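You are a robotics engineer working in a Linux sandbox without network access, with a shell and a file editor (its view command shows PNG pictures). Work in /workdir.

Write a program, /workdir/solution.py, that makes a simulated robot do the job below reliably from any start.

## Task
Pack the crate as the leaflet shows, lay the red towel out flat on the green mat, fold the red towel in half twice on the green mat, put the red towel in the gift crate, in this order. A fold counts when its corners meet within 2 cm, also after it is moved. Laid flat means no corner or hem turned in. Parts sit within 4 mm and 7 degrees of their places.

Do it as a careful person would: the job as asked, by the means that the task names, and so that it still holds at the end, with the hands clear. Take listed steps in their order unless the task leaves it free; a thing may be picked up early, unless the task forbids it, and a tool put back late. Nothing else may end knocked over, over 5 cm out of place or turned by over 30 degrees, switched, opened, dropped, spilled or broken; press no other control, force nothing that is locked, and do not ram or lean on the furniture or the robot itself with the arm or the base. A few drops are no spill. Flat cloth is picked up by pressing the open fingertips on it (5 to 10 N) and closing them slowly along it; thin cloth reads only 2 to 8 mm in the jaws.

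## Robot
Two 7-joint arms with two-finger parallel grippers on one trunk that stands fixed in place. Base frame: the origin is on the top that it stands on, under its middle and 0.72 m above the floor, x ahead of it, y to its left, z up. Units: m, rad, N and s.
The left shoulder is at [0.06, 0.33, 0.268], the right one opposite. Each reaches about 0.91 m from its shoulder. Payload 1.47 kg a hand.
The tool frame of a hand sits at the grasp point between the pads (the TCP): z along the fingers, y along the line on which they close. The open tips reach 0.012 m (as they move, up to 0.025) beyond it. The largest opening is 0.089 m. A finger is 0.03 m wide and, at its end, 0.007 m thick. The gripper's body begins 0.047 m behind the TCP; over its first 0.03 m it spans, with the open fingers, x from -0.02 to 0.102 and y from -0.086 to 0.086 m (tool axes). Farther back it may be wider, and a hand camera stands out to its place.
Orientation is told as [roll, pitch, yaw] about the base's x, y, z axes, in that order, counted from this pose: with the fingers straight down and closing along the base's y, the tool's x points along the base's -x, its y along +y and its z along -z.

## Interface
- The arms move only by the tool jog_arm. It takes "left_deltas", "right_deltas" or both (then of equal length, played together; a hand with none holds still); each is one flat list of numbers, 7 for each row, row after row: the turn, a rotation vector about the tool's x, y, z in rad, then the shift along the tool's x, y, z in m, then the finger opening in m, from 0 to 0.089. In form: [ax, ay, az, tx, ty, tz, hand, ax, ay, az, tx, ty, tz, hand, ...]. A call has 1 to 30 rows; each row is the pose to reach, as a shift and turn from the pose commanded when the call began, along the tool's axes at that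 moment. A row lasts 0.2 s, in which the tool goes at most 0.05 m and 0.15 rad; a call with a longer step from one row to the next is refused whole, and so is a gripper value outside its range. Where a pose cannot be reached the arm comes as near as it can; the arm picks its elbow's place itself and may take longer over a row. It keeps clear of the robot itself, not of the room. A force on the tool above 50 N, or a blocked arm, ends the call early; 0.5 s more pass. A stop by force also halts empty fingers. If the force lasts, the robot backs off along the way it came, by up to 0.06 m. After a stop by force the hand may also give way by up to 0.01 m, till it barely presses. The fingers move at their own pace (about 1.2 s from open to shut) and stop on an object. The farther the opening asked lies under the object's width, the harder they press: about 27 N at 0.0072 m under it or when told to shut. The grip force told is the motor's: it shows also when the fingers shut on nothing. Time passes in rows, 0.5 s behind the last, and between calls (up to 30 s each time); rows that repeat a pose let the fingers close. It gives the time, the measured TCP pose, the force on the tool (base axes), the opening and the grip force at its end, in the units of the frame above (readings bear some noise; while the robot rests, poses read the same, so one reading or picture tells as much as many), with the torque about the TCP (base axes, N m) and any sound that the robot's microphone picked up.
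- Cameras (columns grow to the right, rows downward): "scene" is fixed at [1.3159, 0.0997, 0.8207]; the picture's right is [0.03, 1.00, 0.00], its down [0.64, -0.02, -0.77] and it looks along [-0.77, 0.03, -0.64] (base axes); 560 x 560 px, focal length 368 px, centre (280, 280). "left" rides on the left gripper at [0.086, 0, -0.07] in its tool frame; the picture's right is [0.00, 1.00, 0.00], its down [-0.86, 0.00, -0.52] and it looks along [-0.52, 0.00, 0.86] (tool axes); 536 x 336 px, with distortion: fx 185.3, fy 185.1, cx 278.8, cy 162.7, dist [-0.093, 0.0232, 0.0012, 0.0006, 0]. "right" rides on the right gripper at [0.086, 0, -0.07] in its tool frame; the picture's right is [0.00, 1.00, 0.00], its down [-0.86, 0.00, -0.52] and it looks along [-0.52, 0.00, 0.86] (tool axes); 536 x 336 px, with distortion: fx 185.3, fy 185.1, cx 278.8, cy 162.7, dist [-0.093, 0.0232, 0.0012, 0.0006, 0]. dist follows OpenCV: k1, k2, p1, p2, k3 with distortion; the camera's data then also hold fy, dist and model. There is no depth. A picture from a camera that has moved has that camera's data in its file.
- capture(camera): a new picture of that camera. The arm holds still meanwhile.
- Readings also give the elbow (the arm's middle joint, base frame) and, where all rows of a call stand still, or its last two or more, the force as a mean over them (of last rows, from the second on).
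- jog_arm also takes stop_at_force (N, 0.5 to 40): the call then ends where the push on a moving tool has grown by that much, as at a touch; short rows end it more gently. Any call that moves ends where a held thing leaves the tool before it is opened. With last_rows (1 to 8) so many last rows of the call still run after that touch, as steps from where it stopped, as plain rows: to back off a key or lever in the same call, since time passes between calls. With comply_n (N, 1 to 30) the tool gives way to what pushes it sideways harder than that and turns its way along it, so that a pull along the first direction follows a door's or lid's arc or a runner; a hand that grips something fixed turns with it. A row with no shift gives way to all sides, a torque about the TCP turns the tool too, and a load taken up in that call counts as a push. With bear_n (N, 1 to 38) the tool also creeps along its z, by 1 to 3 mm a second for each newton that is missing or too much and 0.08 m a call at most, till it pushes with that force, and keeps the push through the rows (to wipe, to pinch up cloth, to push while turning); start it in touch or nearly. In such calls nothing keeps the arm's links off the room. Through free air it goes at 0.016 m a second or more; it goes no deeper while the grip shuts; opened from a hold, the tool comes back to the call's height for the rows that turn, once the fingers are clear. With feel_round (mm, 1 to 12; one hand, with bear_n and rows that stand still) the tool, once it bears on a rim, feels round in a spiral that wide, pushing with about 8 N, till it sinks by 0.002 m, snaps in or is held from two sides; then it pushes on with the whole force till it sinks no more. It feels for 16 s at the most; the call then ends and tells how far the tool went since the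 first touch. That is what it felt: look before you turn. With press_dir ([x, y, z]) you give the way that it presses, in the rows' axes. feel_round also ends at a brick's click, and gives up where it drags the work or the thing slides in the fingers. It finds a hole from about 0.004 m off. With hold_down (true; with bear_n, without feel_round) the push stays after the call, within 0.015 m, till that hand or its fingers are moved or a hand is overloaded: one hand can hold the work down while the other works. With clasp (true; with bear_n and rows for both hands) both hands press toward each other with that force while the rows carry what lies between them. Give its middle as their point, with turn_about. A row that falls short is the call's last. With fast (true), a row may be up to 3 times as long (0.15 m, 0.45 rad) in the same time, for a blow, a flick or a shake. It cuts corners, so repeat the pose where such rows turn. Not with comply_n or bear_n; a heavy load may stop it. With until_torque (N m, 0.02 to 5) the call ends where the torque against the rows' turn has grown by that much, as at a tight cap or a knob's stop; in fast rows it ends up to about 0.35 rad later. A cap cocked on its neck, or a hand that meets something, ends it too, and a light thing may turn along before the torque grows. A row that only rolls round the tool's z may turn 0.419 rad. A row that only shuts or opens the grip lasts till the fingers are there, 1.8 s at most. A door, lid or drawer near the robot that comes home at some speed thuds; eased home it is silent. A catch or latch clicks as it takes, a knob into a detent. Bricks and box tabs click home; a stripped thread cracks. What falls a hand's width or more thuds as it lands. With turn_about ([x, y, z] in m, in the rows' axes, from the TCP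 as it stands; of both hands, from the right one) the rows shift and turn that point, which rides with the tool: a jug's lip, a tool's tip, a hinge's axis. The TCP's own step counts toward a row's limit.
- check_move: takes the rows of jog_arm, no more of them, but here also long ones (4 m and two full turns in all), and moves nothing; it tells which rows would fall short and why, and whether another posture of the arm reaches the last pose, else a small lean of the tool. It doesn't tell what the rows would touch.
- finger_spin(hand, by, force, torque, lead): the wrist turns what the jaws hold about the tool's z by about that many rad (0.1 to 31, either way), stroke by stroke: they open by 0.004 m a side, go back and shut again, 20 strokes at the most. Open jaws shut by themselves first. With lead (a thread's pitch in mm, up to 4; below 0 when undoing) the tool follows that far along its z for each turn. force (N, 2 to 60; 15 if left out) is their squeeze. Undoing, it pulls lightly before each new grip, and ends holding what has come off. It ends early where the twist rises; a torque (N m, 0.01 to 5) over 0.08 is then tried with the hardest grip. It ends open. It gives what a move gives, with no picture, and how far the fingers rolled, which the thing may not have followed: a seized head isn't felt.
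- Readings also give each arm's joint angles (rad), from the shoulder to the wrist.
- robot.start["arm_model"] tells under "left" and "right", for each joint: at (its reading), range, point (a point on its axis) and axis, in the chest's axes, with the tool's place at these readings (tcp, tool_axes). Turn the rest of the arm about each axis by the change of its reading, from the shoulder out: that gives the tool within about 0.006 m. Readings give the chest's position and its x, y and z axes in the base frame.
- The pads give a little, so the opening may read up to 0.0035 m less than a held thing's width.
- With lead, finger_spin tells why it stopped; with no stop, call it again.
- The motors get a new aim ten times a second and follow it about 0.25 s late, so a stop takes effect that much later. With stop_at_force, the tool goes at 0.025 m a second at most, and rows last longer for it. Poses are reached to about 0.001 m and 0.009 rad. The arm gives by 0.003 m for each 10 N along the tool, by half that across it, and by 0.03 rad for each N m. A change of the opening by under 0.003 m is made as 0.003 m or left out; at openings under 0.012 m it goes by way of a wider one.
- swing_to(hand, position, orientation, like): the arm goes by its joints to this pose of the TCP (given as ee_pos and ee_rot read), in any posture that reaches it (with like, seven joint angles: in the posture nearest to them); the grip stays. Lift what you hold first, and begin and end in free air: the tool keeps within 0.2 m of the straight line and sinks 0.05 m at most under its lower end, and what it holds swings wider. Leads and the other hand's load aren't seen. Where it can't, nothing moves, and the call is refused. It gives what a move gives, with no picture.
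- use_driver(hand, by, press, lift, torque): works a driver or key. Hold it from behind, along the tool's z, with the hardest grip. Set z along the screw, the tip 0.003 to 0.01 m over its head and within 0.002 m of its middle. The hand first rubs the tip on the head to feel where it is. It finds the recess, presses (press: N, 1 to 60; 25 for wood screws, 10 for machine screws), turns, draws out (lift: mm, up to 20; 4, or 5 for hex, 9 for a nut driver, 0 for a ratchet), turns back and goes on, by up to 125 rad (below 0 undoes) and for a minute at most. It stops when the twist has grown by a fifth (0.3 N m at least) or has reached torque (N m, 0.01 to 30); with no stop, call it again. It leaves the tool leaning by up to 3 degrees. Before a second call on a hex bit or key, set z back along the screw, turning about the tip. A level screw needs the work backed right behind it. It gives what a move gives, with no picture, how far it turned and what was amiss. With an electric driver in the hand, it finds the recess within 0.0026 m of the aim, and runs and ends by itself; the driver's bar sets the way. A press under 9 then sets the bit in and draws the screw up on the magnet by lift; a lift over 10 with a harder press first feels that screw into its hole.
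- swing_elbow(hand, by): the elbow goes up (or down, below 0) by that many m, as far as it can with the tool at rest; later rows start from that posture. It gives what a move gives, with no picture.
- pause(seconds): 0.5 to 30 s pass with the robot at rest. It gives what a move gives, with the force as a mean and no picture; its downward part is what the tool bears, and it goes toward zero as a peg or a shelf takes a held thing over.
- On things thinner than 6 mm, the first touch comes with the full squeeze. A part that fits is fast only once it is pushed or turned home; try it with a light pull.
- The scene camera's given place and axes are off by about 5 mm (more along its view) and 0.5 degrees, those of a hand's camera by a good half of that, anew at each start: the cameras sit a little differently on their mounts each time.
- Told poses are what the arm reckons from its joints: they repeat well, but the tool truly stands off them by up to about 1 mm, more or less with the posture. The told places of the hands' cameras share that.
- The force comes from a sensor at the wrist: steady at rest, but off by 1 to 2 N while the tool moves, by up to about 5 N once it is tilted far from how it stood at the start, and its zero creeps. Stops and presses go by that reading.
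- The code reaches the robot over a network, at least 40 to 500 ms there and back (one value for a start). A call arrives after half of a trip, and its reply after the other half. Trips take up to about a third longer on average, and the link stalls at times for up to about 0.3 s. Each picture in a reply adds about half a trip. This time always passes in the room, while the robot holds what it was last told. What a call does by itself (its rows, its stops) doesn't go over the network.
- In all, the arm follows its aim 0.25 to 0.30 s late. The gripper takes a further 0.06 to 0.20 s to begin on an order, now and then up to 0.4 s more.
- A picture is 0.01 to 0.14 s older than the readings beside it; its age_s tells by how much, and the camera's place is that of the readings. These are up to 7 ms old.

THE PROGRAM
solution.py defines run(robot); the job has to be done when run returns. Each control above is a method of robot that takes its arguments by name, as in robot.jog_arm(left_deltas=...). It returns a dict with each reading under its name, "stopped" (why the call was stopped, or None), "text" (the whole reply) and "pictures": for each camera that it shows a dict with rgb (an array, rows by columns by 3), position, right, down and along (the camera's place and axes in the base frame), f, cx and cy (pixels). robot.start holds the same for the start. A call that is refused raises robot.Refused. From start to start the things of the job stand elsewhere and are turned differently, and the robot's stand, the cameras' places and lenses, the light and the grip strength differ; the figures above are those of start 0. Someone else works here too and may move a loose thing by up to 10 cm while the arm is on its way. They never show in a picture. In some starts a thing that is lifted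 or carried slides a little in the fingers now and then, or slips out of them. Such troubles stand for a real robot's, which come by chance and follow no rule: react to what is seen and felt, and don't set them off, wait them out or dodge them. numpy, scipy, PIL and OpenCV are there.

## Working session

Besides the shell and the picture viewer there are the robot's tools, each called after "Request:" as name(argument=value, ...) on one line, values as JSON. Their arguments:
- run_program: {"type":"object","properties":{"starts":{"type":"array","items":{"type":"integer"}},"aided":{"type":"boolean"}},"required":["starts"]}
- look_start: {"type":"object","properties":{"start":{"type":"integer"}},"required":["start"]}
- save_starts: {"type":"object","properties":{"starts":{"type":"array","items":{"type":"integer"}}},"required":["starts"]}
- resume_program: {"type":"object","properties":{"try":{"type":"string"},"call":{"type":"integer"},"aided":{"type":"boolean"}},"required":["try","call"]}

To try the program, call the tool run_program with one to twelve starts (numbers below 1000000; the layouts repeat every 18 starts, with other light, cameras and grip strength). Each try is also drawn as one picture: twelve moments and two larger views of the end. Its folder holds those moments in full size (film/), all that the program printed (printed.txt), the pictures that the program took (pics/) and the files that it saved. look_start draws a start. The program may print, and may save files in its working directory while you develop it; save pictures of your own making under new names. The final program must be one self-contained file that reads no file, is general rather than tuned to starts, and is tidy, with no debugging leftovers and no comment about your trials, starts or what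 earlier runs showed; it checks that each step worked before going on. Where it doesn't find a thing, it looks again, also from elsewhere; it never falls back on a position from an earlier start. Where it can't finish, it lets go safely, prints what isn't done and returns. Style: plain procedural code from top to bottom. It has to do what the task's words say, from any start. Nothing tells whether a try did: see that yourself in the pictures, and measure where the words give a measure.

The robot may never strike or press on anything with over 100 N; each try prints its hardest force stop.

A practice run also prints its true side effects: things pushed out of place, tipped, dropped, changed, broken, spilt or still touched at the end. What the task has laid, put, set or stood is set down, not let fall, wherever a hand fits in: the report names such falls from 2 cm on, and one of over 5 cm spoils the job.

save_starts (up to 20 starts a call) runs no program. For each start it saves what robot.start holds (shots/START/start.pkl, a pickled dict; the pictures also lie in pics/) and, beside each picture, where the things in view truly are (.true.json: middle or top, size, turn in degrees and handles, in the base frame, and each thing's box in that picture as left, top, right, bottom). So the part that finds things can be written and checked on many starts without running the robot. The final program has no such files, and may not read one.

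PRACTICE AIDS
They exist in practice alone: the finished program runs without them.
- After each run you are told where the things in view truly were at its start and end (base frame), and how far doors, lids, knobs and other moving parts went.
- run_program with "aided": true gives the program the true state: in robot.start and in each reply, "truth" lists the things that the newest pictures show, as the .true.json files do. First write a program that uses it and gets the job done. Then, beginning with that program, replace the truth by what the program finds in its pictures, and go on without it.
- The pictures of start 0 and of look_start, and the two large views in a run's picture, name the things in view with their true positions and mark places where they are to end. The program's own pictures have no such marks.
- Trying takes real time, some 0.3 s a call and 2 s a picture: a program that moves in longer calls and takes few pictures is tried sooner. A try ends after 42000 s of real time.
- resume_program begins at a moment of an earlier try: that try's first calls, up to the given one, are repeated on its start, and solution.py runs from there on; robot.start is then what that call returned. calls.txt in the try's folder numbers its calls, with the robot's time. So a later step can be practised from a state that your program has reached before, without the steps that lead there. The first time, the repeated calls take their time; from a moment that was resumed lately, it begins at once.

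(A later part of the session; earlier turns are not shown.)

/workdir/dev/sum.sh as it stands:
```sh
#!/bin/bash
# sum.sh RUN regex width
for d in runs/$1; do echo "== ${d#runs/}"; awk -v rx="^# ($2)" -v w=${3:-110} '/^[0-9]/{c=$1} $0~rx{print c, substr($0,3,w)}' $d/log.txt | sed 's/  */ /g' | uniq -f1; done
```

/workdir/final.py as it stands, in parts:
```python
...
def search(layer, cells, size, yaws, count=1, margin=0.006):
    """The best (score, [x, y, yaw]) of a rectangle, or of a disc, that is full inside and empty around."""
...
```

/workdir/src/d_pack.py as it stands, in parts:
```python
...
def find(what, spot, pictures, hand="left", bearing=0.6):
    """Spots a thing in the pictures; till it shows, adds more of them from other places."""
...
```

View /workdir/viz/a.png

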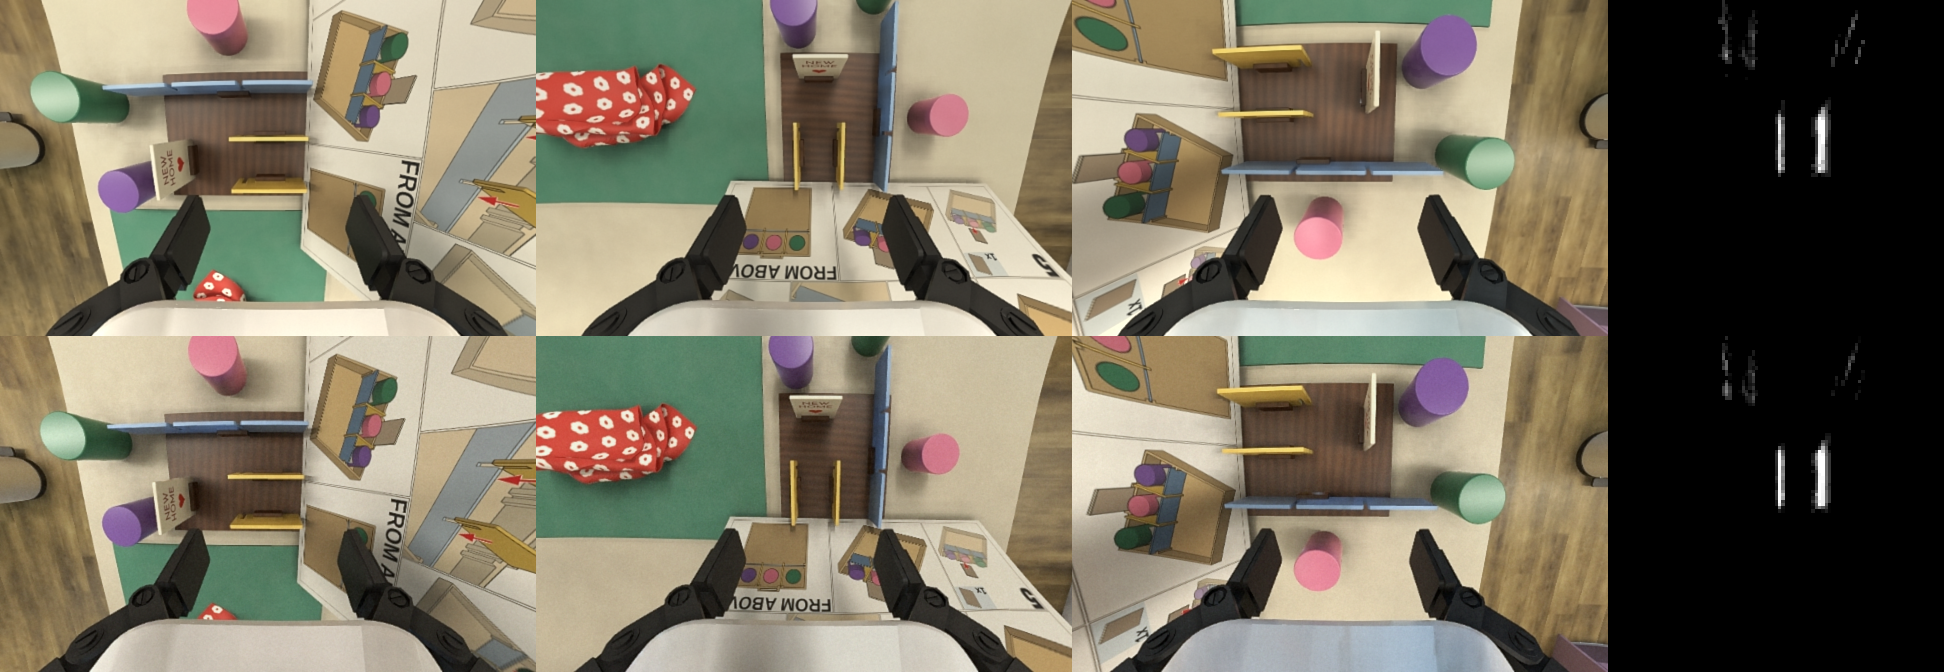

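```bash
cd /workdir && for r in 141_start1051 141_start1038; do dev/sum.sh $r 'TROUBLE|located|stood|IN |plan|tea tin|cocoa tin|candle tin|PACKED|short by|meeting' 150 | head -40; done; grep -h "left the tool" runs/141_start1051/log.txt runs/141_start1038/log.txt | cut -c1-420
```

```text
== 141_start1051
49 stood [([0.54, -0.062, 0.028], -90.0, 0, 0.003)]
61 located [ 0.5403 -0.0611 0.0293] [0.0033 0.0096 0.9999] [([0.54, -0.062, 0.028], -90.0, 0, 0.003)]
106 TROUBLE stopped in row 23 (left hand): the held thing left the tool; the commanded pose is now the measured one
116 located [0.6623 0.4374 0.0075] [ 0.001 -1. -0.0057] [([0.663, 0.437, 0.007], 56.0, 90, 0.005)]
121 plan 1 [('(311,-49,23)', np.float64(0.01)), ('(-43,-77,163)', np.float64(0.08)), ('(-96,-5,166)', np.float64(0.02))]
123 short by 0.0025708157349124653 [([0.663, 0.437, 0.007], 56.0, 90, 0.005)]
129 meeting [([0.663, -0.027, 0.151], -17.0, 45, 0.132)] [0.0004 0.0003 0.0011]
139 stood [([0.54, -0.064, 0.028], 90.0, 0, 0.003)]
153 located [ 0.54 -0.063 0.029] [ 0.0011 0.006 -1. ] [([0.54, -0.064, 0.028], 90.0, 0, 0.003)]
180 IN long divider 0.0046 [-0.1411 0.3229 0.198 ]
197 stood [([0.58, -0.285, 0.031], -180.0, 0, 0.006), ([0.539, -0.062, 0.028], -90.0, 0, 0.003)]
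209 located [ 0.5393 -0.062 0.0284] [-0.0017 0.0017 1. ] [([0.58, -0.285, 0.031], -180.0, 0, 0.006), ([0.539, -0.062, 0.028], -90.0, 0, 0.003)]
221 IN first short divider 0.0051 [0.442 0.1405 0.1312]
238 stood [([0.539, -0.062, 0.028], -90.0, 0, 0.003), ([0.598, 0.478, 0.03], 180.0, 0, 0.005)]
248 located [ 0.539 -0.0624 0.0289] [ 0.0042 0.0027 -1. ] [([0.539, -0.062, 0.028], -90.0, 0, 0.003), ([0.598, 0.478, 0.03], 180.0, 0, 0.005)]
282 IN second short divider 0.0108 [ 3.4361 0.4812 -0.0049]
290 tea tin [ 0.8065 -0.3325] 0.89 2.89 0.2 [([0.806, -0.333, 0.035], 111.0, 0, 0.0)]
295 TROUBLE stopped in row 7 (right hand): the held thing left the tool; the commanded pose is now the measured one
309 located [ 0.8304 -0.2179 0.0254] [-0.1477 0.9865 0.0709] [([0.83, -0.219, 0.026], 158.0, 89, -0.011)]
319 located [ 0.8304 -0.2183 0.0262] [0.8796 0.4743 0.037 ] [([0.83, -0.219, 0.026], 158.0, 89, -0.011)]
330 TROUBLE the tea tin lies out of reach
340 located [ 0.8306 -0.2182 0.0257] [ 0.5282 -0.8482 -0.0396] [([0.83, -0.219, 0.026], 158.0, 89, -0.011)]
351 TROUBLE the tea tin lies out of reach
359 located [ 0.8305 -0.2183 0.0258] [0.99 0.1344 0.0439] [([0.83, -0.219, 0.026], 158.0, 89, -0.011)]
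370 TROUBLE the tea tin lies out of reach
380 located [ 0.8302 -0.2185 0.0263] [-0.431 0.9021 -0.0231] [([0.83, -0.219, 0.026], 158.0, 89, -0.011)]
389 TROUBLE the tea tin lies out of reach
397 located [ 0.8298 -0.2184 0.0267] [-0.1409 0.9898 -0.0195] [([0.83, -0.219, 0.026], 158.0, 89, -0.011)]
408 TROUBLE the tea tin lies out of reach
418 located [ 0.8302 -0.2185 0.0256] [-0.9916 -0.1256 0.0316] [([0.83, -0.219, 0.026], 158.0, 89, -0.011)]
427 TROUBLE the tea tin lies out of reach
441 located [ 0.8307 -0.2181 0.0257] [-0.6719 0.7392 -0.0453] [([0.83, -0.219, 0.026], 158.0, 89, -0.011)]
450 TROUBLE the tea tin lies out of reach
458 located [ 0.8306 -0.2183 0.0262] [-0.722 0.6903 -0.0458] [([0.83, -0.219, 0.026], 158.0, 89, -0.011)]
469 TROUBLE the tea tin lies out of reach
479 located [ 0.8298 -0.2182 0.0262] [ 0.4377 -0.8984 0.0368] [([0.83, -0.219, 0.026], 158.0, 89, -0.011)]
490 TROUBLE the tea tin lies out of reach
== 141_start1038
57 IN long divider 0.005 [ 0.0609 -0.0706 0.0427]
81 IN first short divider 0.0059 [ 1.9359 0.0415 -0.0289]
102 IN second short divider 0.0078 [0.4196 0.1321 0.1745]
112 tea tin [ 0.5483 -0.0387] 0.82 2.51 0.0 [([0.547, -0.038, 0.035], 168.0, 0, 0.0)]
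117 TROUBLE stopped in row 10 (left hand): the held thing left the tool; the commanded pose is now the measured one
127 located [ 0.4687 -0.0478 0.0379] [0.9135 0.3151 0.2575] [([0.469, -0.048, 0.039], 156.0, 74, -0.006)]
132 plan 0 [('(-419,-149,39)', np.float64(0.04)), ('(-64,11,143)', np.float64(0.06)), ('(-99,-13,173)', np.float64(0.53))]
135 short by -0.0016890305359230362 [([0.469, -0.048, 0.039], 156.0, 74, -0.006)]
141 meeting [([0.348, 0.313, 0.154], -127.0, 44, 0.103)] [-0.0008 0.0012 0.0013]
150 stood [([0.29, 0.199, 0.038], 3.0, 0, 0.003)]
165 located [0.2892 0.199 0.0366] [ 0.0226 0. -0.9997] [([0.29, 0.199, 0.038], 3.0, 0, 0.003)]
168 tea tin [0.29 0.1987] 0.69 2.62 0.0 [([0.29, 0.199, 0.038], 3.0, 0, 0.003)]
179 tea tin down 0.0001
188 candle tin [0.6955 0.0235] 0.8 2.7 0.2 [([0.695, 0.024, 0.031], 128.0, 0, 0.0)]
199 candle tin down 0.0064
208 cocoa tin [0.6123 0.2463] 0.84 3.0 0.0 [([0.612, 0.247, 0.033], -96.0, 0, 0.0)]
213 TROUBLE stopped in row 6 (left hand): the held thing left the tool; the commanded pose is now the measured one
225 located [0.3361 0.0268 0.046 ] [-0.9036 -0.3331 0.2692] [([0.454, 0.107, -0.694], -77.0, 89, -0.726)]
235 located [0.7961 0.2488 0.038 ] [0.1269 0.9883 0.0849] [([0.454, 0.107, -0.694], -77.0, 89, -0.726)]
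243 located [0.3957 0.5891 0.0231] [-0.4833 0.8455 -0.2272] [([0.454, 0.107, -0.694], -77.0, 89, -0.726)]
251 located [ 0.2499 -0.0784 0.0514] [ 0.6239 -0.6698 0.4028] [([0.454, 0.107, -0.694], -77.0, 89, -0.726)]
261 located [0.9778 0.2589 0.0509] [0.3086 0.0934 0.9466] [([0.454, 0.107, -0.694], -77.0, 89, -0.726)]
269 located [0.4886 0.2384 0.0138] [ 0.225 -0.5586 -0.7984] [([0.454, 0.107, -0.694], -77.0, 89, -0.726)]
269 TROUBLE the cocoa tin was not found
279 located [0.7702 0.1002 0.014 ] [-0.8293 0.0749 0.5538] [([0.454, 0.107, -0.694], -77.0, 89, -0.726)]
287 located [0.9517 0.3241 0.0531] [0.2271 0.2334 0.9455] [([0.454, 0.107, -0.694], -77.0, 89, -0.726)]
295 located [0.1811 0.7063 0.0497] [ 0.6145 -0.4085 -0.6749] [([0.454, 0.107, -0.694], -77.0, 89, -0.726)]
303 located [ 0.267 -0.0307 0.0555] [ 0.931 0.2067 -0.301 ] [([0.454, 0.107, -0.694], -77.0, 89, -0.726)]
311 located [0.4747 0.5274 0.0186] [-0.7854 0.613 0.0858] [([0.454, 0.107, -0.694], -77.0, 89, -0.726)]
319 located [0.186 0.6935 0.0563] [ 0.4072 -0.5135 -0.7553] [([0.454, 0.107, -0.694], -77.0, 89, -0.726)]
319 TROUBLE the cocoa tin was not found
329 located [0.2231 0.7349 0.0397] [-0.3136 -0.8865 0.3403] [([0.454, 0.107, -0.694], -77.0, 89, -0.726)]
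337 located [0.6034 0.4418 0.0358] [-0.165 0.4112 0.8965] [([0.454, 0.107, -0.694], -77.0, 89, -0.726)]
345 located [0.1676 0.8241 0.0518] [-0.0882 -0.9044 -0.4174] [([0.454, 0.107, -0.694], -77.0, 89, -0.726)]
353 located [0.2106 0.6435 0.0436] [ 0.3746 -0.0156 -0.9271] [([0.454, 0.107, -0.694], -77.0, 89, -0.726)]
361 located [0.5907 0.4051 0.0452] [-0.3607 0.1995 0.9111] [([0.454, 0.107, -0.694], -77.0, 89, -0.726)]
369 located [0.2534 0.805 0.0534] [-0.6102 -0.7797 0.1407] [([0.454, 0.107, -0.694], -77.0, 89, -0.726)]
369 TROUBLE the cocoa tin was not found
379 located [0.244 0.8235 0.0476] [-0.9807 -0.1514 -0.1235] [([0.454, 0.107, -0.694], -77.0, 89, -0.726)]
106 jog_a t=224.9 (7) l n=23 p=[0.6355, 0.4391, 0.125] r=[-0.004, -0.002, -1.651] F=[0.3, -0.3, -0.2] T=[0.04, 0.03, 0.02] w=0.0 g=17.2 q=[0.12, 0.52, -0.37, 1.68, 0.22, 0.99, 1.16]  ['stopped in row 23 (left hand): the held thing left the tool; the commanded pose is now the measured one']
# TROUBLE stopped in row 23 (left hand): the held thing left the tool; the commanded pose is now the measured one
295 jog_a t=649.8 (2) r n=17 p=[0.7372, -0.2775, 0.19] r=[-0.005, 0.199, 2.918] F=[-0.2, -0.1, 0.2] T=[0.01, -0.01, -0.01] w=0.0451 g=0.1 q=[-0.16, 0.64, 0.36, 1.34, -0.33, 1.02, 0.48]  ['stopped in row 7 (right hand): the held thing left the tool; the commanded pose is now the measured one']
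# TROUBLE stopped in row 7 (right hand): the held thing left the tool; the commanded pose is now the measured one
117 jog_a t=254.7 (3) l n=30 p=[0.4994, 0.0147, 0.1899] r=[0.002, 0.0, 2.585] F=[0.9, -0.5, -0.2] T=[0.06, 0.15, -0.01] w=0.0451 g=0.5 q=[0.54, 0.27, 0.09, 1.82, -0.03, 1.06, 0.08]  ['heard: thud', 'stopped in row 10 (left hand): the held thing left the tool; the commanded pose is now the measured one']
# TROUBLE stopped in row 10 (left hand): the held thing left the tool; the commanded pose is now the measured one
213 jog_a t=478.6 (2) l n=30 p=[0.5761, 0.2668, 0.189] r=[0.002, 0.0, 3.049] F=[1.0, -0.6, -0.1] T=[0.05, 0.16, 0.01] w=0.0455 g=0.0 q=[-0.37, 0.23, 0.53, 1.91, -0.13, 1.04, 0.12]  ['heard: thud', 'stopped in row 6 (left hand): the held thing left the tool; the commanded pose is now the measured one']
# TROUBLE stopped in row 6 (left hand): the held thing left the tool; the commanded pose is now the measured one
```

```bash
cd /workdir && cat > dev/t23.py <<'E'
import glob,re,sys
import numpy as np
tot={}
for d in sorted(glob.glob('runs/*/log.txt')):
    L=open(d).read().split('\n'); run=d.split('/')[1]
    if not any('# IN' in l for l in L): continue
    ev=[]
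    for i,l in enumerate(L):
        if l[:1].isdigit() and 'left the tool' in l and 'bear_n' not in l:
            h=l.split()[4]
            prev=[x for x in L[:i] if x[:1].isdigit() and len(x.split())>5 and x.split()[4]==h and 'w=' in x][-3:]
            g=lambda x,k:re.search(k+r'=(\[[^\]]*\]|\S+)',x).group(1)
            loc=next((x for x in L[i:i+40] if x.startswith('# located')),'')
            ev.append(f"   {h} w{g(prev[-1],'w')} from {g(prev[-1],' p')} to {g(l,' p')} {re.search(r'row \d+',l).group(0)} {loc[loc.find('[(') :][:60] if loc else ''}")
    tot[run]=len(ev)
    if ev: print(run); print('\n'.join(ev[:5]))
print(len(tot),sum(v>0 for v in tot.values()), len({r.split('_')[1] for r in tot}), {r.split('start')[1] for r in tot if tot[r]})
E
python dev/t23.py | cut -c1-170
```

```text
112_start100
   l w0.004 from [0.0647, 0.6843, 0.0533] to [0.0651, 0.6847, 0.1864] row 4 
112_start101
   l w0.0039 from [0.5266, 0.1657, 0.0883] to [0.5178, 0.3417, 0.1891] row 8 
112_start103
   l w0.0524 from [0.6108, 0.2707, 0.0624] to [0.6101, 0.2809, 0.1894] row 5 
112_start108
   l w0.0041 from [0.4723, 0.0689, 0.0539] to [0.4615, 0.4107, 0.1902] row 14 
112_start110
   l w0.0039 from [0.5619, 0.0739, 0.0537] to [0.5617, 0.0741, 0.1777] row 4 
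   l w0.0039 from [0.0641, 0.685, 0.0526] to [0.0434, 0.6791, 0.19] row 7 
114_start133
   l w0.0039 from [0.5247, -0.044, 0.0509] to [0.5559, 0.1726, 0.1898] row 10 [([0.58, -0.285, 0.031], -180.0, 0, 0.006), ([0.567, 0.082, 
115_start200
   l w0.004 from [0.0632, 0.6858, 0.0531] to [0.032, 0.6534, 0.1242] row 4 [([0.067, 0.686, 0.03], -19.0, 0, 0.005)]
   l w0.004 from [-0.0044, 0.6181, 0.0647] to [0.0371, 0.6587, 0.1249] row 5 [([-0.003, 0.616, 0.03], -45.0, 0, 0.005)]
   l w0.0528 from [0.3091, 0.4561, 0.1896] to [0.2106, 0.5649, 0.1899] row 7 [([0.225, 0.54, 0.038], -116.0, 0, 0.003)]
   l w0.0124 from [0.2094, 0.5184, 0.0302] to [0.209, 0.5177, 0.0337] row 1 
   l w0.0139 from [0.3668, 0.413, 0.0332] to [0.3656, 0.4132, 0.0373] row 1 
115_start201
   l w0.0129 from [0.1996, 0.5119, 0.0301] to [0.1983, 0.5102, 0.0336] row 1 
115_start203
   r w0.012 from [0.3922, 0.2077, 0.0298] to [0.3936, 0.2058, 0.0331] row 1 
131_start1010
   r w0.0128 from [0.4116, 0.2224, 0.0298] to [0.4135, 0.2216, 0.033] row 1 
   l w0.0128 from [0.205, 0.5112, 0.0293] to [0.2034, 0.5098, 0.0337] row 1 
   l w0.0045 from [0.3357, 0.3548, 0.0322] to [0.335, 0.3542, 0.0358] row 1 
   r w0.0128 from [0.3884, 0.245, 0.0298] to [0.39, 0.2443, 0.0331] row 1 
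131_start1011
   r w0.0112 from [0.3846, 0.194, 0.0283] to [0.3837, 0.1931, 0.0315] row 1 
   r w0.0129 from [0.4407, 0.2591, 0.03] to [0.44, 0.2569, 0.0306] row 1 
131_start1013
   l w0.0528 from [0.5866, -0.0211, 0.0659] to [0.5769, -0.0117, 0.1904] row 6 
131_start1014
   l w0.0124 from [0.2732, 0.5497, 0.0301] to [0.273, 0.5495, 0.0351] row 1 
   r w0.0131 from [0.4032, 0.2187, 0.0299] to [0.4048, 0.2175, 0.0318] row 1 
   l w0.0124 from [0.2302, 0.5667, 0.03] to [0.2298, 0.5666, 0.0351] row 1 
132_start1008
   l w0.004 from [0.2415, 0.5438, 0.1891] to [0.0372, 0.6096, 0.1898] row 9 [([0.47, 0.067, 0.031], -135.0, 0, 0.006), ([0.103, 0.608, 0
132_start1013
   l w0.0528 from [0.5806, 0.2614, 0.0572] to [0.5806, 0.2615, 0.182] row 4 [([0.579, 0.267, 0.031], -117.0, 0, 0.0)]
   l w0.052 from [0.7193, 0.0919, 0.0609] to [0.6956, 0.1019, 0.1877] row 5 [([0.72, 0.121, 0.033], 60.0, 0, 0.0)]
   l w0.0039 from [0.5269, 0.1672, 0.089] to [0.5087, 0.1802, 0.191] row 5 [([0.443, 0.199, 0.007], 50.0, 92, 0.003)]
132_start1015
   l w0.0524 from [0.5228, -0.0419, 0.0689] to [0.5541, 0.1354, 0.1899] row 9 [([0.526, 0.058, 0.038], 121.0, 0, 0.003)]
133_start1008
   r w0.0112 from [0.4453, 0.255, 0.0298] to [0.4449, 0.2529, 0.0314] row 1 
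133_start1010
   l w0.0115 from [0.2855, 0.5304, 0.0297] to [0.2852, 0.53, 0.0337] row 1 
   l w0.0122 from [0.2014, 0.5107, 0.0297] to [0.2002, 0.5092, 0.0338] row 1 
133_start1011
   l w0.0122 from [0.264, 0.5596, 0.0298] to [0.2631, 0.5594, 0.035] row 1 
133_start1012
   r w0.0127 from [0.4377, 0.2584, 0.0284] to [0.4361, 0.2578, 0.0302] row 1 
   r w0.0125 from [0.37, 0.2466, 0.0301] to [0.3725, 0.2457, 0.0326] row 1 
   r w0.012 from [0.3872, 0.2216, 0.0283] to [0.387, 0.2214, 0.0311] row 1 
133_start1013
   l w0.0528 from [0.5881, -0.022, 0.0662] to [0.58, -0.0143, 0.1909] row 5 [([0.536, -0.08, 0.026], 133.0, 89, -0.01)]
133_start1014
   l w0.0144 from [0.3405, 0.3477, 0.0317] to [0.3406, 0.3469, 0.0357] row 1 
133_start1015
   r w0.004 from [0.6494, -0.3448, 0.0539] to [0.649, -0.3446, 0.1859] row 4 [([0.649, -0.345, 0.031], -180.0, 0, 0.006)]
   l w0.004 from [0.5255, -0.0389, 0.052] to [0.5256, -0.038, 0.1863] row 5 [([0.58, -0.285, 0.031], 180.0, 0, 0.006), ([0.525, -0.047, 
   l w0.004 from [0.5255, -0.0456, 0.0511] to [0.584, 0.3623, 0.1899] row 15 [([0.58, -0.285, 0.031], 180.0, 0, 0.006), ([0.563, 0.277, 0
   l w0.004 from [0.5267, -0.0428, 0.0518] to [0.5971, 0.3832, 0.1897] row 18 [([0.446, 0.287, 0.004], 19.0, 89, 0.0), ([0.601, 0.479, 0.0
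133_start1016
   r w0.0116 from [0.3944, 0.2131, 0.03] to [0.3969, 0.2119, 0.0323] row 1 
133_start1017
   l w0.0039 from [0.2156, 0.5612, 0.1884] to [0.0401, 0.608, 0.1888] row 7 [([0.043, 0.599, 0.031], -64.0, 90, 0.005)]
   l w0.0117 from [0.4321, 0.3755, 0.0308] to [0.4304, 0.3747, 0.0348] row 1 
133_start1018
   l w0.004 from [0.5451, 0.057, 0.0539] to [0.3375, 0.2975, 0.1908] row 20 [([0.36, 0.244, 0.005], -135.0, 90, 0.003)]
   r w0.0127 from [0.3695, 0.211, 0.0299] to [0.3719, 0.2092, 0.0316] row 1 
   r w0.0127 from [0.4405, 0.2592, 0.0302] to [0.4388, 0.2578, 0.0312] row 1 
133_start1021
   r w0.0112 from [0.3768, 0.2524, 0.0282] to [0.3764, 0.2517, 0.0318] row 1 
   r w0.0121 from [0.377, 0.253, 0.0281] to [0.3763, 0.2524, 0.0307] row 1 
   l w0.0099 from [0.3755, 0.2481, 0.0282] to [0.3756, 0.248, 0.0328] row 1 
   l w0.0115 from [0.376, 0.2493, 0.0281] to [0.3752, 0.2486, 0.0318] row 1 
140_start1023
   r w0.0127 from [0.3906, 0.2208, 0.0294] to [0.393, 0.2189, 0.0322] row 1 
140_start1026
   l w0.0669 from [0.328, 0.1612, 0.0537] to [0.331, 0.161, 0.0569] row 1 [([0.292, 0.18, 0.029], -139.0, 89, -0.006)]
140_start1028
   r w0.0129 from [0.3985, 0.2294, 0.0289] to [0.3995, 0.2287, 0.0314] row 1 
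   r w0.012 from [0.3914, 0.2193, 0.03] to [0.3912, 0.2197, 0.0315] row 1 
140_start1029
   l w0.004 from [0.3124, 0.4506, 0.1911] to [0.0397, 0.5952, 0.1915] row 12 [([0.096, 0.594, 0.007], -139.0, 90, 0.005), ([-0.056, 0.621
   l w0.0502 from [0.1025, 0.6366, 0.0287] to [0.1023, 0.6359, 0.1486] row 4 [([0.086, 0.626, 0.007], -134.0, 90, 0.005), ([-0.056, 0.621
   l w0.0502 from [0.0702, 0.6101, 0.0285] to [0.326, 0.3262, 0.167] row 20 [([0.36, 0.326, 0.02], -174.0, 66, 0.003), ([-0.056, 0.621, 
   r w0.0135 from [0.4429, 0.2523, 0.0301] to [0.4417, 0.2505, 0.0311] row 1 
140_start1030
   l w0.0129 from [0.1988, 0.5126, 0.0308] to [0.1974, 0.5103, 0.0337] row 1 
   r w0.012 from [0.4447, 0.256, 0.0299] to [0.4441, 0.2541, 0.0312] row 1 
141_start1013
   l w0.0117 from [0.2926, 0.5534, 0.0297] to [0.2923, 0.553, 0.0347] row 1 
141_start1026
   l w0.0136 from [0.2734, 0.5442, 0.0298] to [0.2735, 0.5443, 0.0341] row 1 
   r w0.0131 from [0.3623, 0.1957, 0.0298] to [0.365, 0.1936, 0.0326] row 1 
   l w0.0131 from [0.3263, 0.5017, 0.0283] to [0.3257, 0.5019, 0.0326] row 1 
141_start1034
   r w0.0123 from [0.4078, 0.2326, 0.03] to [0.4095, 0.231, 0.0326] row 1 
   l w0.0129 from [0.3369, 0.3587, 0.0315] to [0.3367, 0.3585, 0.0356] row 1 
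   l w0.0108 from [0.3425, 0.3536, 0.0312] to [0.3433, 0.3529, 0.0368] row 1 
   l w0.0192 from [0.354, 0.341, 0.0308] to [0.353, 0.3415, 0.0361] row 1 
141_start1035
   r w0.0123 from [0.3812, 0.1974, 0.0299] to [0.382, 0.1957, 0.0322] row 1 
   l w0.0144 from [0.3338, 0.3585, 0.0319] to [0.3337, 0.3567, 0.0355] row 1 
   l w0.0141 from [0.3355, 0.3547, 0.0314] to [0.3352, 0.3539, 0.0356] row 1 
141_start1036
   r w0.0113 from [0.3429, 0.1857, 0.0296] to [0.3465, 0.1833, 0.0326] row 1 
141_start1038
   l w0.0524 from [0.5481, -0.0388, 0.0653] to [0.4994, 0.0147, 0.1899] row 10 [([0.469, -0.048, 0.039], 156.0, 74, -0.006)]
   l w0.0528 from [0.6126, 0.2461, 0.0624] to [0.5761, 0.2668, 0.189] row 6 [([0.454, 0.107, -0.694], -77.0, 89, -0.726)]
141_start1039
   l w0.004 from [0.2136, 0.5633, 0.1902] to [-0.0049, 0.6187, 0.1258] row 12 [([0.028, 0.63, 0.027], -55.0, 90, 0.005)]
   l w0.004 from [0.24, 0.5441, 0.1904] to [0.0556, 0.6097, 0.1908] row 8 [([0.47, 0.067, 0.031], -135.0, 0, 0.006), ([0.149, 0.648, 0
   l w0.0125 from [0.335, 0.3564, 0.0313] to [0.3342, 0.3551, 0.036] row 1 
141_start1040
   l w0.0115 from [0.4141, 0.4248, 0.03] to [0.4125, 0.4266, 0.0347] row 1 
141_start1051
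   l w0.0041 from [0.7292, 0.4398, 0.0532] to [0.6355, 0.4391, 0.125] row 23 [([0.663, 0.437, 0.007], 56.0, 90, 0.005)]
   r w0.0528 from [0.807, -0.3301, 0.0653] to [0.7372, -0.2775, 0.19] row 7 [([0.83, -0.219, 0.026], 158.0, 89, -0.011)]
68 41 50 {'1030', '1040', '1012', '1023', '1038', '1051', '200', '1017', '1008', '1034', '1035', '108', '1013', '1029', '1010', '1016', '203', '1028', '1036', '103', '133
```

```bash
cd /workdir && cat dev/t19.py; python dev/t19.py 141 | cut -c1-900; python dev/t19.py 140 | cut -c1-700
```

```text
from off import *
import time
def cases(limit=2):
    out=[]
    for d in sorted(glob.glob('/workdir/runs/1[2-9][0-9]_start*')):
        run=os.path.basename(d)
        if not os.path.exists(d+'/cal.pkl') or not os.path.exists(d+'/log.txt'): continue
        N=noted(run,r'^# (spotted|located)',4); last=[]
        for a,b in zip(N[::2],N[1::2]):
            name=' '.join(a[0].split()[2:-2]); m=re.search(r'\[\(\[.*',b[0])
            if name not in TINS or not m: continue
            t=eval(m.group(0))[0]; T=np.array(t[0]); v=np.array([float(x) for x in re.findall(r'-?\d+\.?\d*',b[0])[:3]])
            if sum(norm(T-q)<0.01 for q in last)>=1 or norm(v-T)>0.3: continue
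            last.append(T); out.append((run,name,a[2],T,t[2]))
    return out
def test(sel=lambda c:True):
    for c in filter(sel,cases()):
        run,name,fs,T,tilt=c; noted(run,'xxxx'); P=[load(f) for f in fs]; around=np.mean([p['told'][0] for p in P],0); t=time.time(); res=[]
        for k in range(2):
            s,m,ax=spot_pose(P,name,around,0.3); res.append('%.2f err %2d tilt %2d'%(s,norm(m-T)*1e3,np.degrees(np.arccos(abs(ax[2,2])))))
        print(run,name,T,tilt,'|',*res,'rim %.2f'%refine_tin(P,name,m,MAT_TOP)[1],'%.1fs'%(time.time()-t))
spot_pose.__globals__['note']=lambda *a:0
if __name__=='__main__': test()
133_start1013 tea tin [ 0.536 -0.08   0.026] 89 | 0.67 err  1 tilt 88 0.70 err  1 tilt 88 rim 0.44 3.4s
133_start1015 tea tin [ 0.524 -0.043  0.038] 0 | 0.64 err  1 tilt  0 0.62 err  1 tilt  1 rim 0.71 3.3s
133_start1016 candle tin [0.773 0.112 0.031] 0 | 0.55 err 16 tilt 48 0.55 err 16 tilt 48 rim 0.79 2.5s
133_start1016 candle tin [0.276 0.187 0.029] 89 | 0.70 err  0 tilt 89 0.70 err  0 tilt 89 rim 0.51 2.5s
133_start1016 candle tin [0.262 0.196 0.034] 0 | 0.74 err  0 tilt  0 0.73 err  0 tilt  0 rim 0.89 2.4s
140_start1023 candle tin [0.676 0.08  0.031] 0 | 0.77 err  0 tilt  0 0.77 err  0 tilt  0 rim 0.72 2.7s
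140_start1024 candle tin [0.703 0.149 0.031] 0 | 0.68 err  0 tilt  0 0.66 err  0 tilt  1 rim 0.71 2.8s
140_start1026 tea tin [ 0.738 -0.011  0.035] 0 | 0.55 err 15 tilt 35 0.56 err 15 tilt 36 rim 0.73 3.3s
140_start1026 tea tin [0.298 0.181 0.029] 89 | 0.65 err  1 tilt 88 0.66 err  2 tilt 87 rim 0.50 3.2s
140_start1026 tea tin [0.268 0.21  0.029] 89 | 0.73 err  2 tilt 89 0.74 err  1 tilt 89 rim 0.52 3.5s
140_start1028 tea tin [0.604 0.276 0.035] 0 | 0.59 err  1 tilt  3 0.58 err  1 tilt  1 rim 0.66 3.3s
140_start1033 tea tin [ 0.539 -0.067  0.038] 0 | 0.59 err  2 tilt  3 0.59 err  2 tilt  3 rim 0.66 3.2s
141_start1026 candle tin [0.706 0.148 0.031] 0 | 0.66 err  0 tilt  0 0.66 err  1 tilt  1 rim 0.75 2.7s
141_start1033 tea tin [ 0.537 -0.066  0.038] 0 | 0.61 err  2 tilt  3 0.61 err  1 tilt  1 rim 0.66 3.2s
141_start1036 candle tin [0.711 0.108 0.031] 0 | 0.65 err  5 tilt 10 0.65 err  5 tilt 10 rim 0.73 2.7s
141_start1038 tea tin [ 0.469 -0.048  0.039] 74 | 0.61 err  1 tilt 75 0.60 err  1 tilt 75 rim 0.57 3.2s
141_start1038 tea tin [0.29  0.199 0.038] 0 | 0.63 err  1 tilt  1 0.63 err  0 tilt  0 rim 0.77 3.2s
141_start1051 tea tin [ 0.83  -0.219  0.026] 89 | 0.64 err  0 tilt 86 0.64 err  2 tilt 85 rim 0.48 3.5s
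141_start1069 tea tin [ 0.538 -0.064  0.038] 0 | 0.63 err  1 tilt  0 0.64 err  0 tilt  0 rim 0.70 3.4s
133_start1013 tea tin [ 0.536 -0.08   0.026] 89 | 0.67 err  1 tilt 88 0.70 err  1 tilt 88 rim 0.44 3.5s
133_start1015 tea tin [ 0.524 -0.043  0.038] 0 | 0.64 err  1 tilt  0 0.62 err  1 tilt  1 rim 0.71 3.4s
133_start1016 candle tin [0.773 0.112 0.031] 0 | 0.55 err 16 tilt 48 0.55 err 16 tilt 48 rim 0.79 2.6s
133_start1016 candle tin [0.276 0.187 0.029] 89 | 0.70 err  0 tilt 89 0.70 err  0 tilt 89 rim 0.51 2.7s
133_start1016 candle tin [0.262 0.196 0.034] 0 | 0.74 err  0 tilt  0 0.73 err  0 tilt  0 rim 0.89 2.6s
140_start1023 candle tin [0.676 0.08  0.031] 0 | 0.77 err  0 tilt  0 0.77 err  0 tilt  0 rim 0.72 2.5s
140_start1024 candle tin [0.703 0.149 0.031] 0 | 0.68 err  0 tilt  0 0.66 err  0 tilt  1 rim 0.71 2.4s
140_start1026 tea tin [ 0.738 -0.011  0.035] 0 | 0.55 err 15 tilt 35 0.56 err 15 tilt 36 rim 0.73 3.3s
140_start1026 tea tin [0.298 0.181 0.029] 89 | 0.65 err  1 tilt 88 0.66 err  2 tilt 87 rim 0.50 3.3s
140_start1026 tea tin [0.268 0.21  0.029] 89 | 0.73 err  2 tilt 89 0.74 err  1 tilt 89 rim 0.52 3.4s
140_start1028 tea tin [0.604 0.276 0.035] 0 | 0.59 err  1 tilt  3 0.58 err  1 tilt  1 rim 0.66 3.1s
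140_start1033 tea tin [ 0.539 -0.067  0.038] 0 | 0.59 err  2 tilt  3 0.59 err  2 tilt  3 rim 0.66 3.1s
141_start1026 candle tin [0.706 0.148 0.031] 0 | 0.66 err  0 tilt  0 0.66 err  1 tilt  1 rim 0.75 2.6s
141_start1033 tea tin [ 0.537 -0.066  0.038] 0 | 0.61 err  2 tilt  3 0.61 err  1 tilt  1 rim 0.66 3.2s
141_start1036 candle tin [0.711 0.108 0.031] 0 | 0.65 err  5 tilt 10 0.65 err  5 tilt 10 rim 0.73 2.5s
141_start1038 tea tin [ 0.469 -0.048  0.039] 74 | 0.61 err  1 tilt 75 0.60 err  1 tilt 75 rim 0.57 3.1s
141_start1038 tea tin [0.29  0.199 0.038] 0 | 0.63 err  1 tilt  1 0.63 err  0 tilt  0 rim 0.77 3.1s
141_start1051 tea tin [ 0.83  -0.219  0.026] 89 | 0.64 err  0 tilt 86 0.64 err  2 tilt 85 rim 0.48 3.1s
141_start1069 tea tin [ 0.538 -0.064  0.038] 0 | 0.63 err  1 tilt  0 0.64 err  0 tilt  0 rim 0.70 3.0s
```

```bash
cd /workdir && cat dev/t20.py; python dev/t20.py 141 | cut -c1-700; python dev/t20.py 140 | cut -c1-500
```

```text
import glob,re,os,numpy as np
def pts(l): return np.array([[int(x) for x in m] for m in re.findall(r'\((-?\d+),(-?\d+),(-?\d+)\)',l)])
import sys
seen=set()
for d in sorted(glob.glob('/workdir/runs/%s_start*'%(sys.argv[1] if len(sys.argv)>1 else '1[2-4][0-9]'))):
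    if not os.path.exists(d+'/log.txt'): continue
    out=[];prev='-';C=None
    for l in open(d+'/log.txt'):
        if l.startswith('# map'): C=pts(l)
        elif l.startswith('# lowest'): 
            if not out or out[-1]!='D': out.append('D')
        elif l.startswith('# FLAT'): out.append('FLAT')
        elif l.startswith('# smoothed'): out.append('s')
        elif l.startswith('# TROUBLE') and out: out.append('[T:'+l[10:32]+']') if out[-1][:10]!='[T:'+l[10:17] else 0
        elif l.startswith('# hem') and C is not None and len(C)==4:
            E=pts(l); s='%d'%np.linalg.norm(E[0]-E[1])
            for e in E:
                c=C[np.argmin(np.linalg.norm(C[:,:2]-e[:2],axis=1))]; o=np.linalg.norm(c[:2]-e[:2])
                s+='.' if o<12 and c[2]<12 else 'h' if e[1]==-220 else 'U' if c[2]<5 else 'O'
            out.append(s+('!' if 'True' in l else ''))
    if out: print(os.path.basename(d).replace('_start',':'),' '.join(out))
141:1013 D 374hU s 401..! D 356O. D s 372.. 388..! s s D s 385.O 395..!
141:1026 D 376h. 394..! D 376h. s 388..! D 366h. 398..! FLAT
141:1028 D s 363.O s 363UU D s 335.O s 369.O [T:the towel could not be] [T:a hand would come too ] 295U. s D s D [T:a hand would come too ] 318.O
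141:1033 D [T:the towel hangs in a b] D [T:the towel hangs in a b] D [T:the towel hangs in a b] D [T:the towel hangs in a b] D 395UO D s D 372OO
141:1034 D 355h. 389..! FLAT [T:the corners of the tow] [T:the left hand cannot r] [T:the towel could not be] [T:the left hand cannot r] [T:the towel could not be] [T:the left hand cannot r]
141:1035 D 345hU 392.O! FLAT [T:the corners of the tow] [T:the left hand cannot r] [T:the towel could not be] [T:the left hand cannot r]
141:1036 D [T:a hand would come too ] 306UO [T:a hand would come too ] D 379hU 396..! FLAT
141:1039 D s 349.U 392..! s s D s D 370h. 396..! s FLAT
141:1040 D 366h. 392..! FLAT
141:1069 D s s D [T:the hanging corner was] D [T:the hanging corner was] s D s D
140:1013 D 356.O 402.O [T:the towel does not han] D 381.. D 363h. 389..! s s FLAT
140:1022 D 345.O 352.U 378.. 378.. 390..! D 360h. 399.O! s s s FLAT
140:1023 D 385.. 390.O 397..! FLAT
140:1024 D 343.O 378.O D 332.O 380.. 381..! FLAT
140:1028 D 369.O 364.U 380.O 347.U 363.O 343.U 359.O 346.U 362.O 350.U 358..
140:1029 D 348.O 384..! s FLAT
140:1030 D 368.O 392..! FLAT
```

```bash
cd /workdir && dev/sum.sh 141_start1028 'TROUBLE|hem |smoothed' 150; dev/sum.sh 141_start1036 'TROUBLE|hem |smoothed' 150; dev/sum.sh 141_start1034 'TROUBLE' 150 | head -4
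```

```text
== 141_start1028
237 smoothed left (203,77,2) ('(-12,67,1) (-133,-225,3) (-193,40,1) (141,63,31)', 0.52, 0.044)
241 hem (-190,43,2) (171,85,2) False
287 smoothed left (160,101,2) ('(85,62,1) (-127,44,1) (-95,-95,3) (222,44,17)', 0.55, 0.041)
291 hem (-83,-147,2) (161,123,2) False
389 smoothed left (205,70,2) ('(-63,125,5) (-132,-227,7) (-160,38,1) (141,86,35)', 0.57, 0.038)
393 hem (-161,38,2) (173,69,2) False
439 smoothed left (130,138,2) ('(90,154,7) (-185,4,1) (-129,-122,4) (154,26,23)', 0.6, 0.038)
443 hem (-181,4,2) (188,28,2) False
478 TROUBLE the towel could not be carried on ('(110,80,6) (-142,-135,30) (20,-24,1) (248,14,61)', 0.36, 0.077)
488 TROUBLE a hand would come too near its own base ('(110,81,6) (-114,-126,1) (21,-25,1) (232,17,49)', 0.4, 0.059)
499 hem (-32,-176,2) (112,82,2) False
555 smoothed left (148,115,2) ('(240,10,14) (-113,-124,15) (-64,-99,3) (116,101,12)', 0.43, 0.044)
611 smoothed left (171,187,2) ('(-4,105,7) (-114,-206,50) (-122,38,1) (179,196,6)', 0.46, 0.069)
673 TROUBLE a hand would come too near its own base ('(-141,-238,32) (-76,107,25) (104,25,66) (-157,16,2)', 0.49, 0.069)
687 hem (-154,19,2) (164,32,2) False
== 141_start1036
171 TROUBLE the fingers met something at the candle tin
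306 TROUBLE a hand would come too near its own base ('(-116,-218,2) (26,-62,15) (-30,-47,1) (-140,-243,32)', 0.31, 0.054)
317 hem (-174,-127,2) (100,11,2) False
367 TROUBLE a hand would come too near its own base ('(-116,-171,1) (79,-19,1) (194,2,1) (-102,-156,1)', 0.34, 0.051)
490 hem (-125,-220,2) (-82,157,2) False
523 hem (-193,-89,2) (132,138,2) True
== 141_start1034
521 TROUBLE the corners of the towel no longer meet ('(280,102,11) (284,108,5) (284,108,3) (303,105,16)', 0.26, 0.027)
546 TROUBLE the left hand cannot reach the towel ('(286,107,11) (289,113,5) (289,113,3) (325,112,17)', 0.26, 0.04)
855 TROUBLE the towel could not be laid flat ('(286,107,11) (289,113,5) (289,113,3) (325,112,17)', 0.26, 0.04)
```

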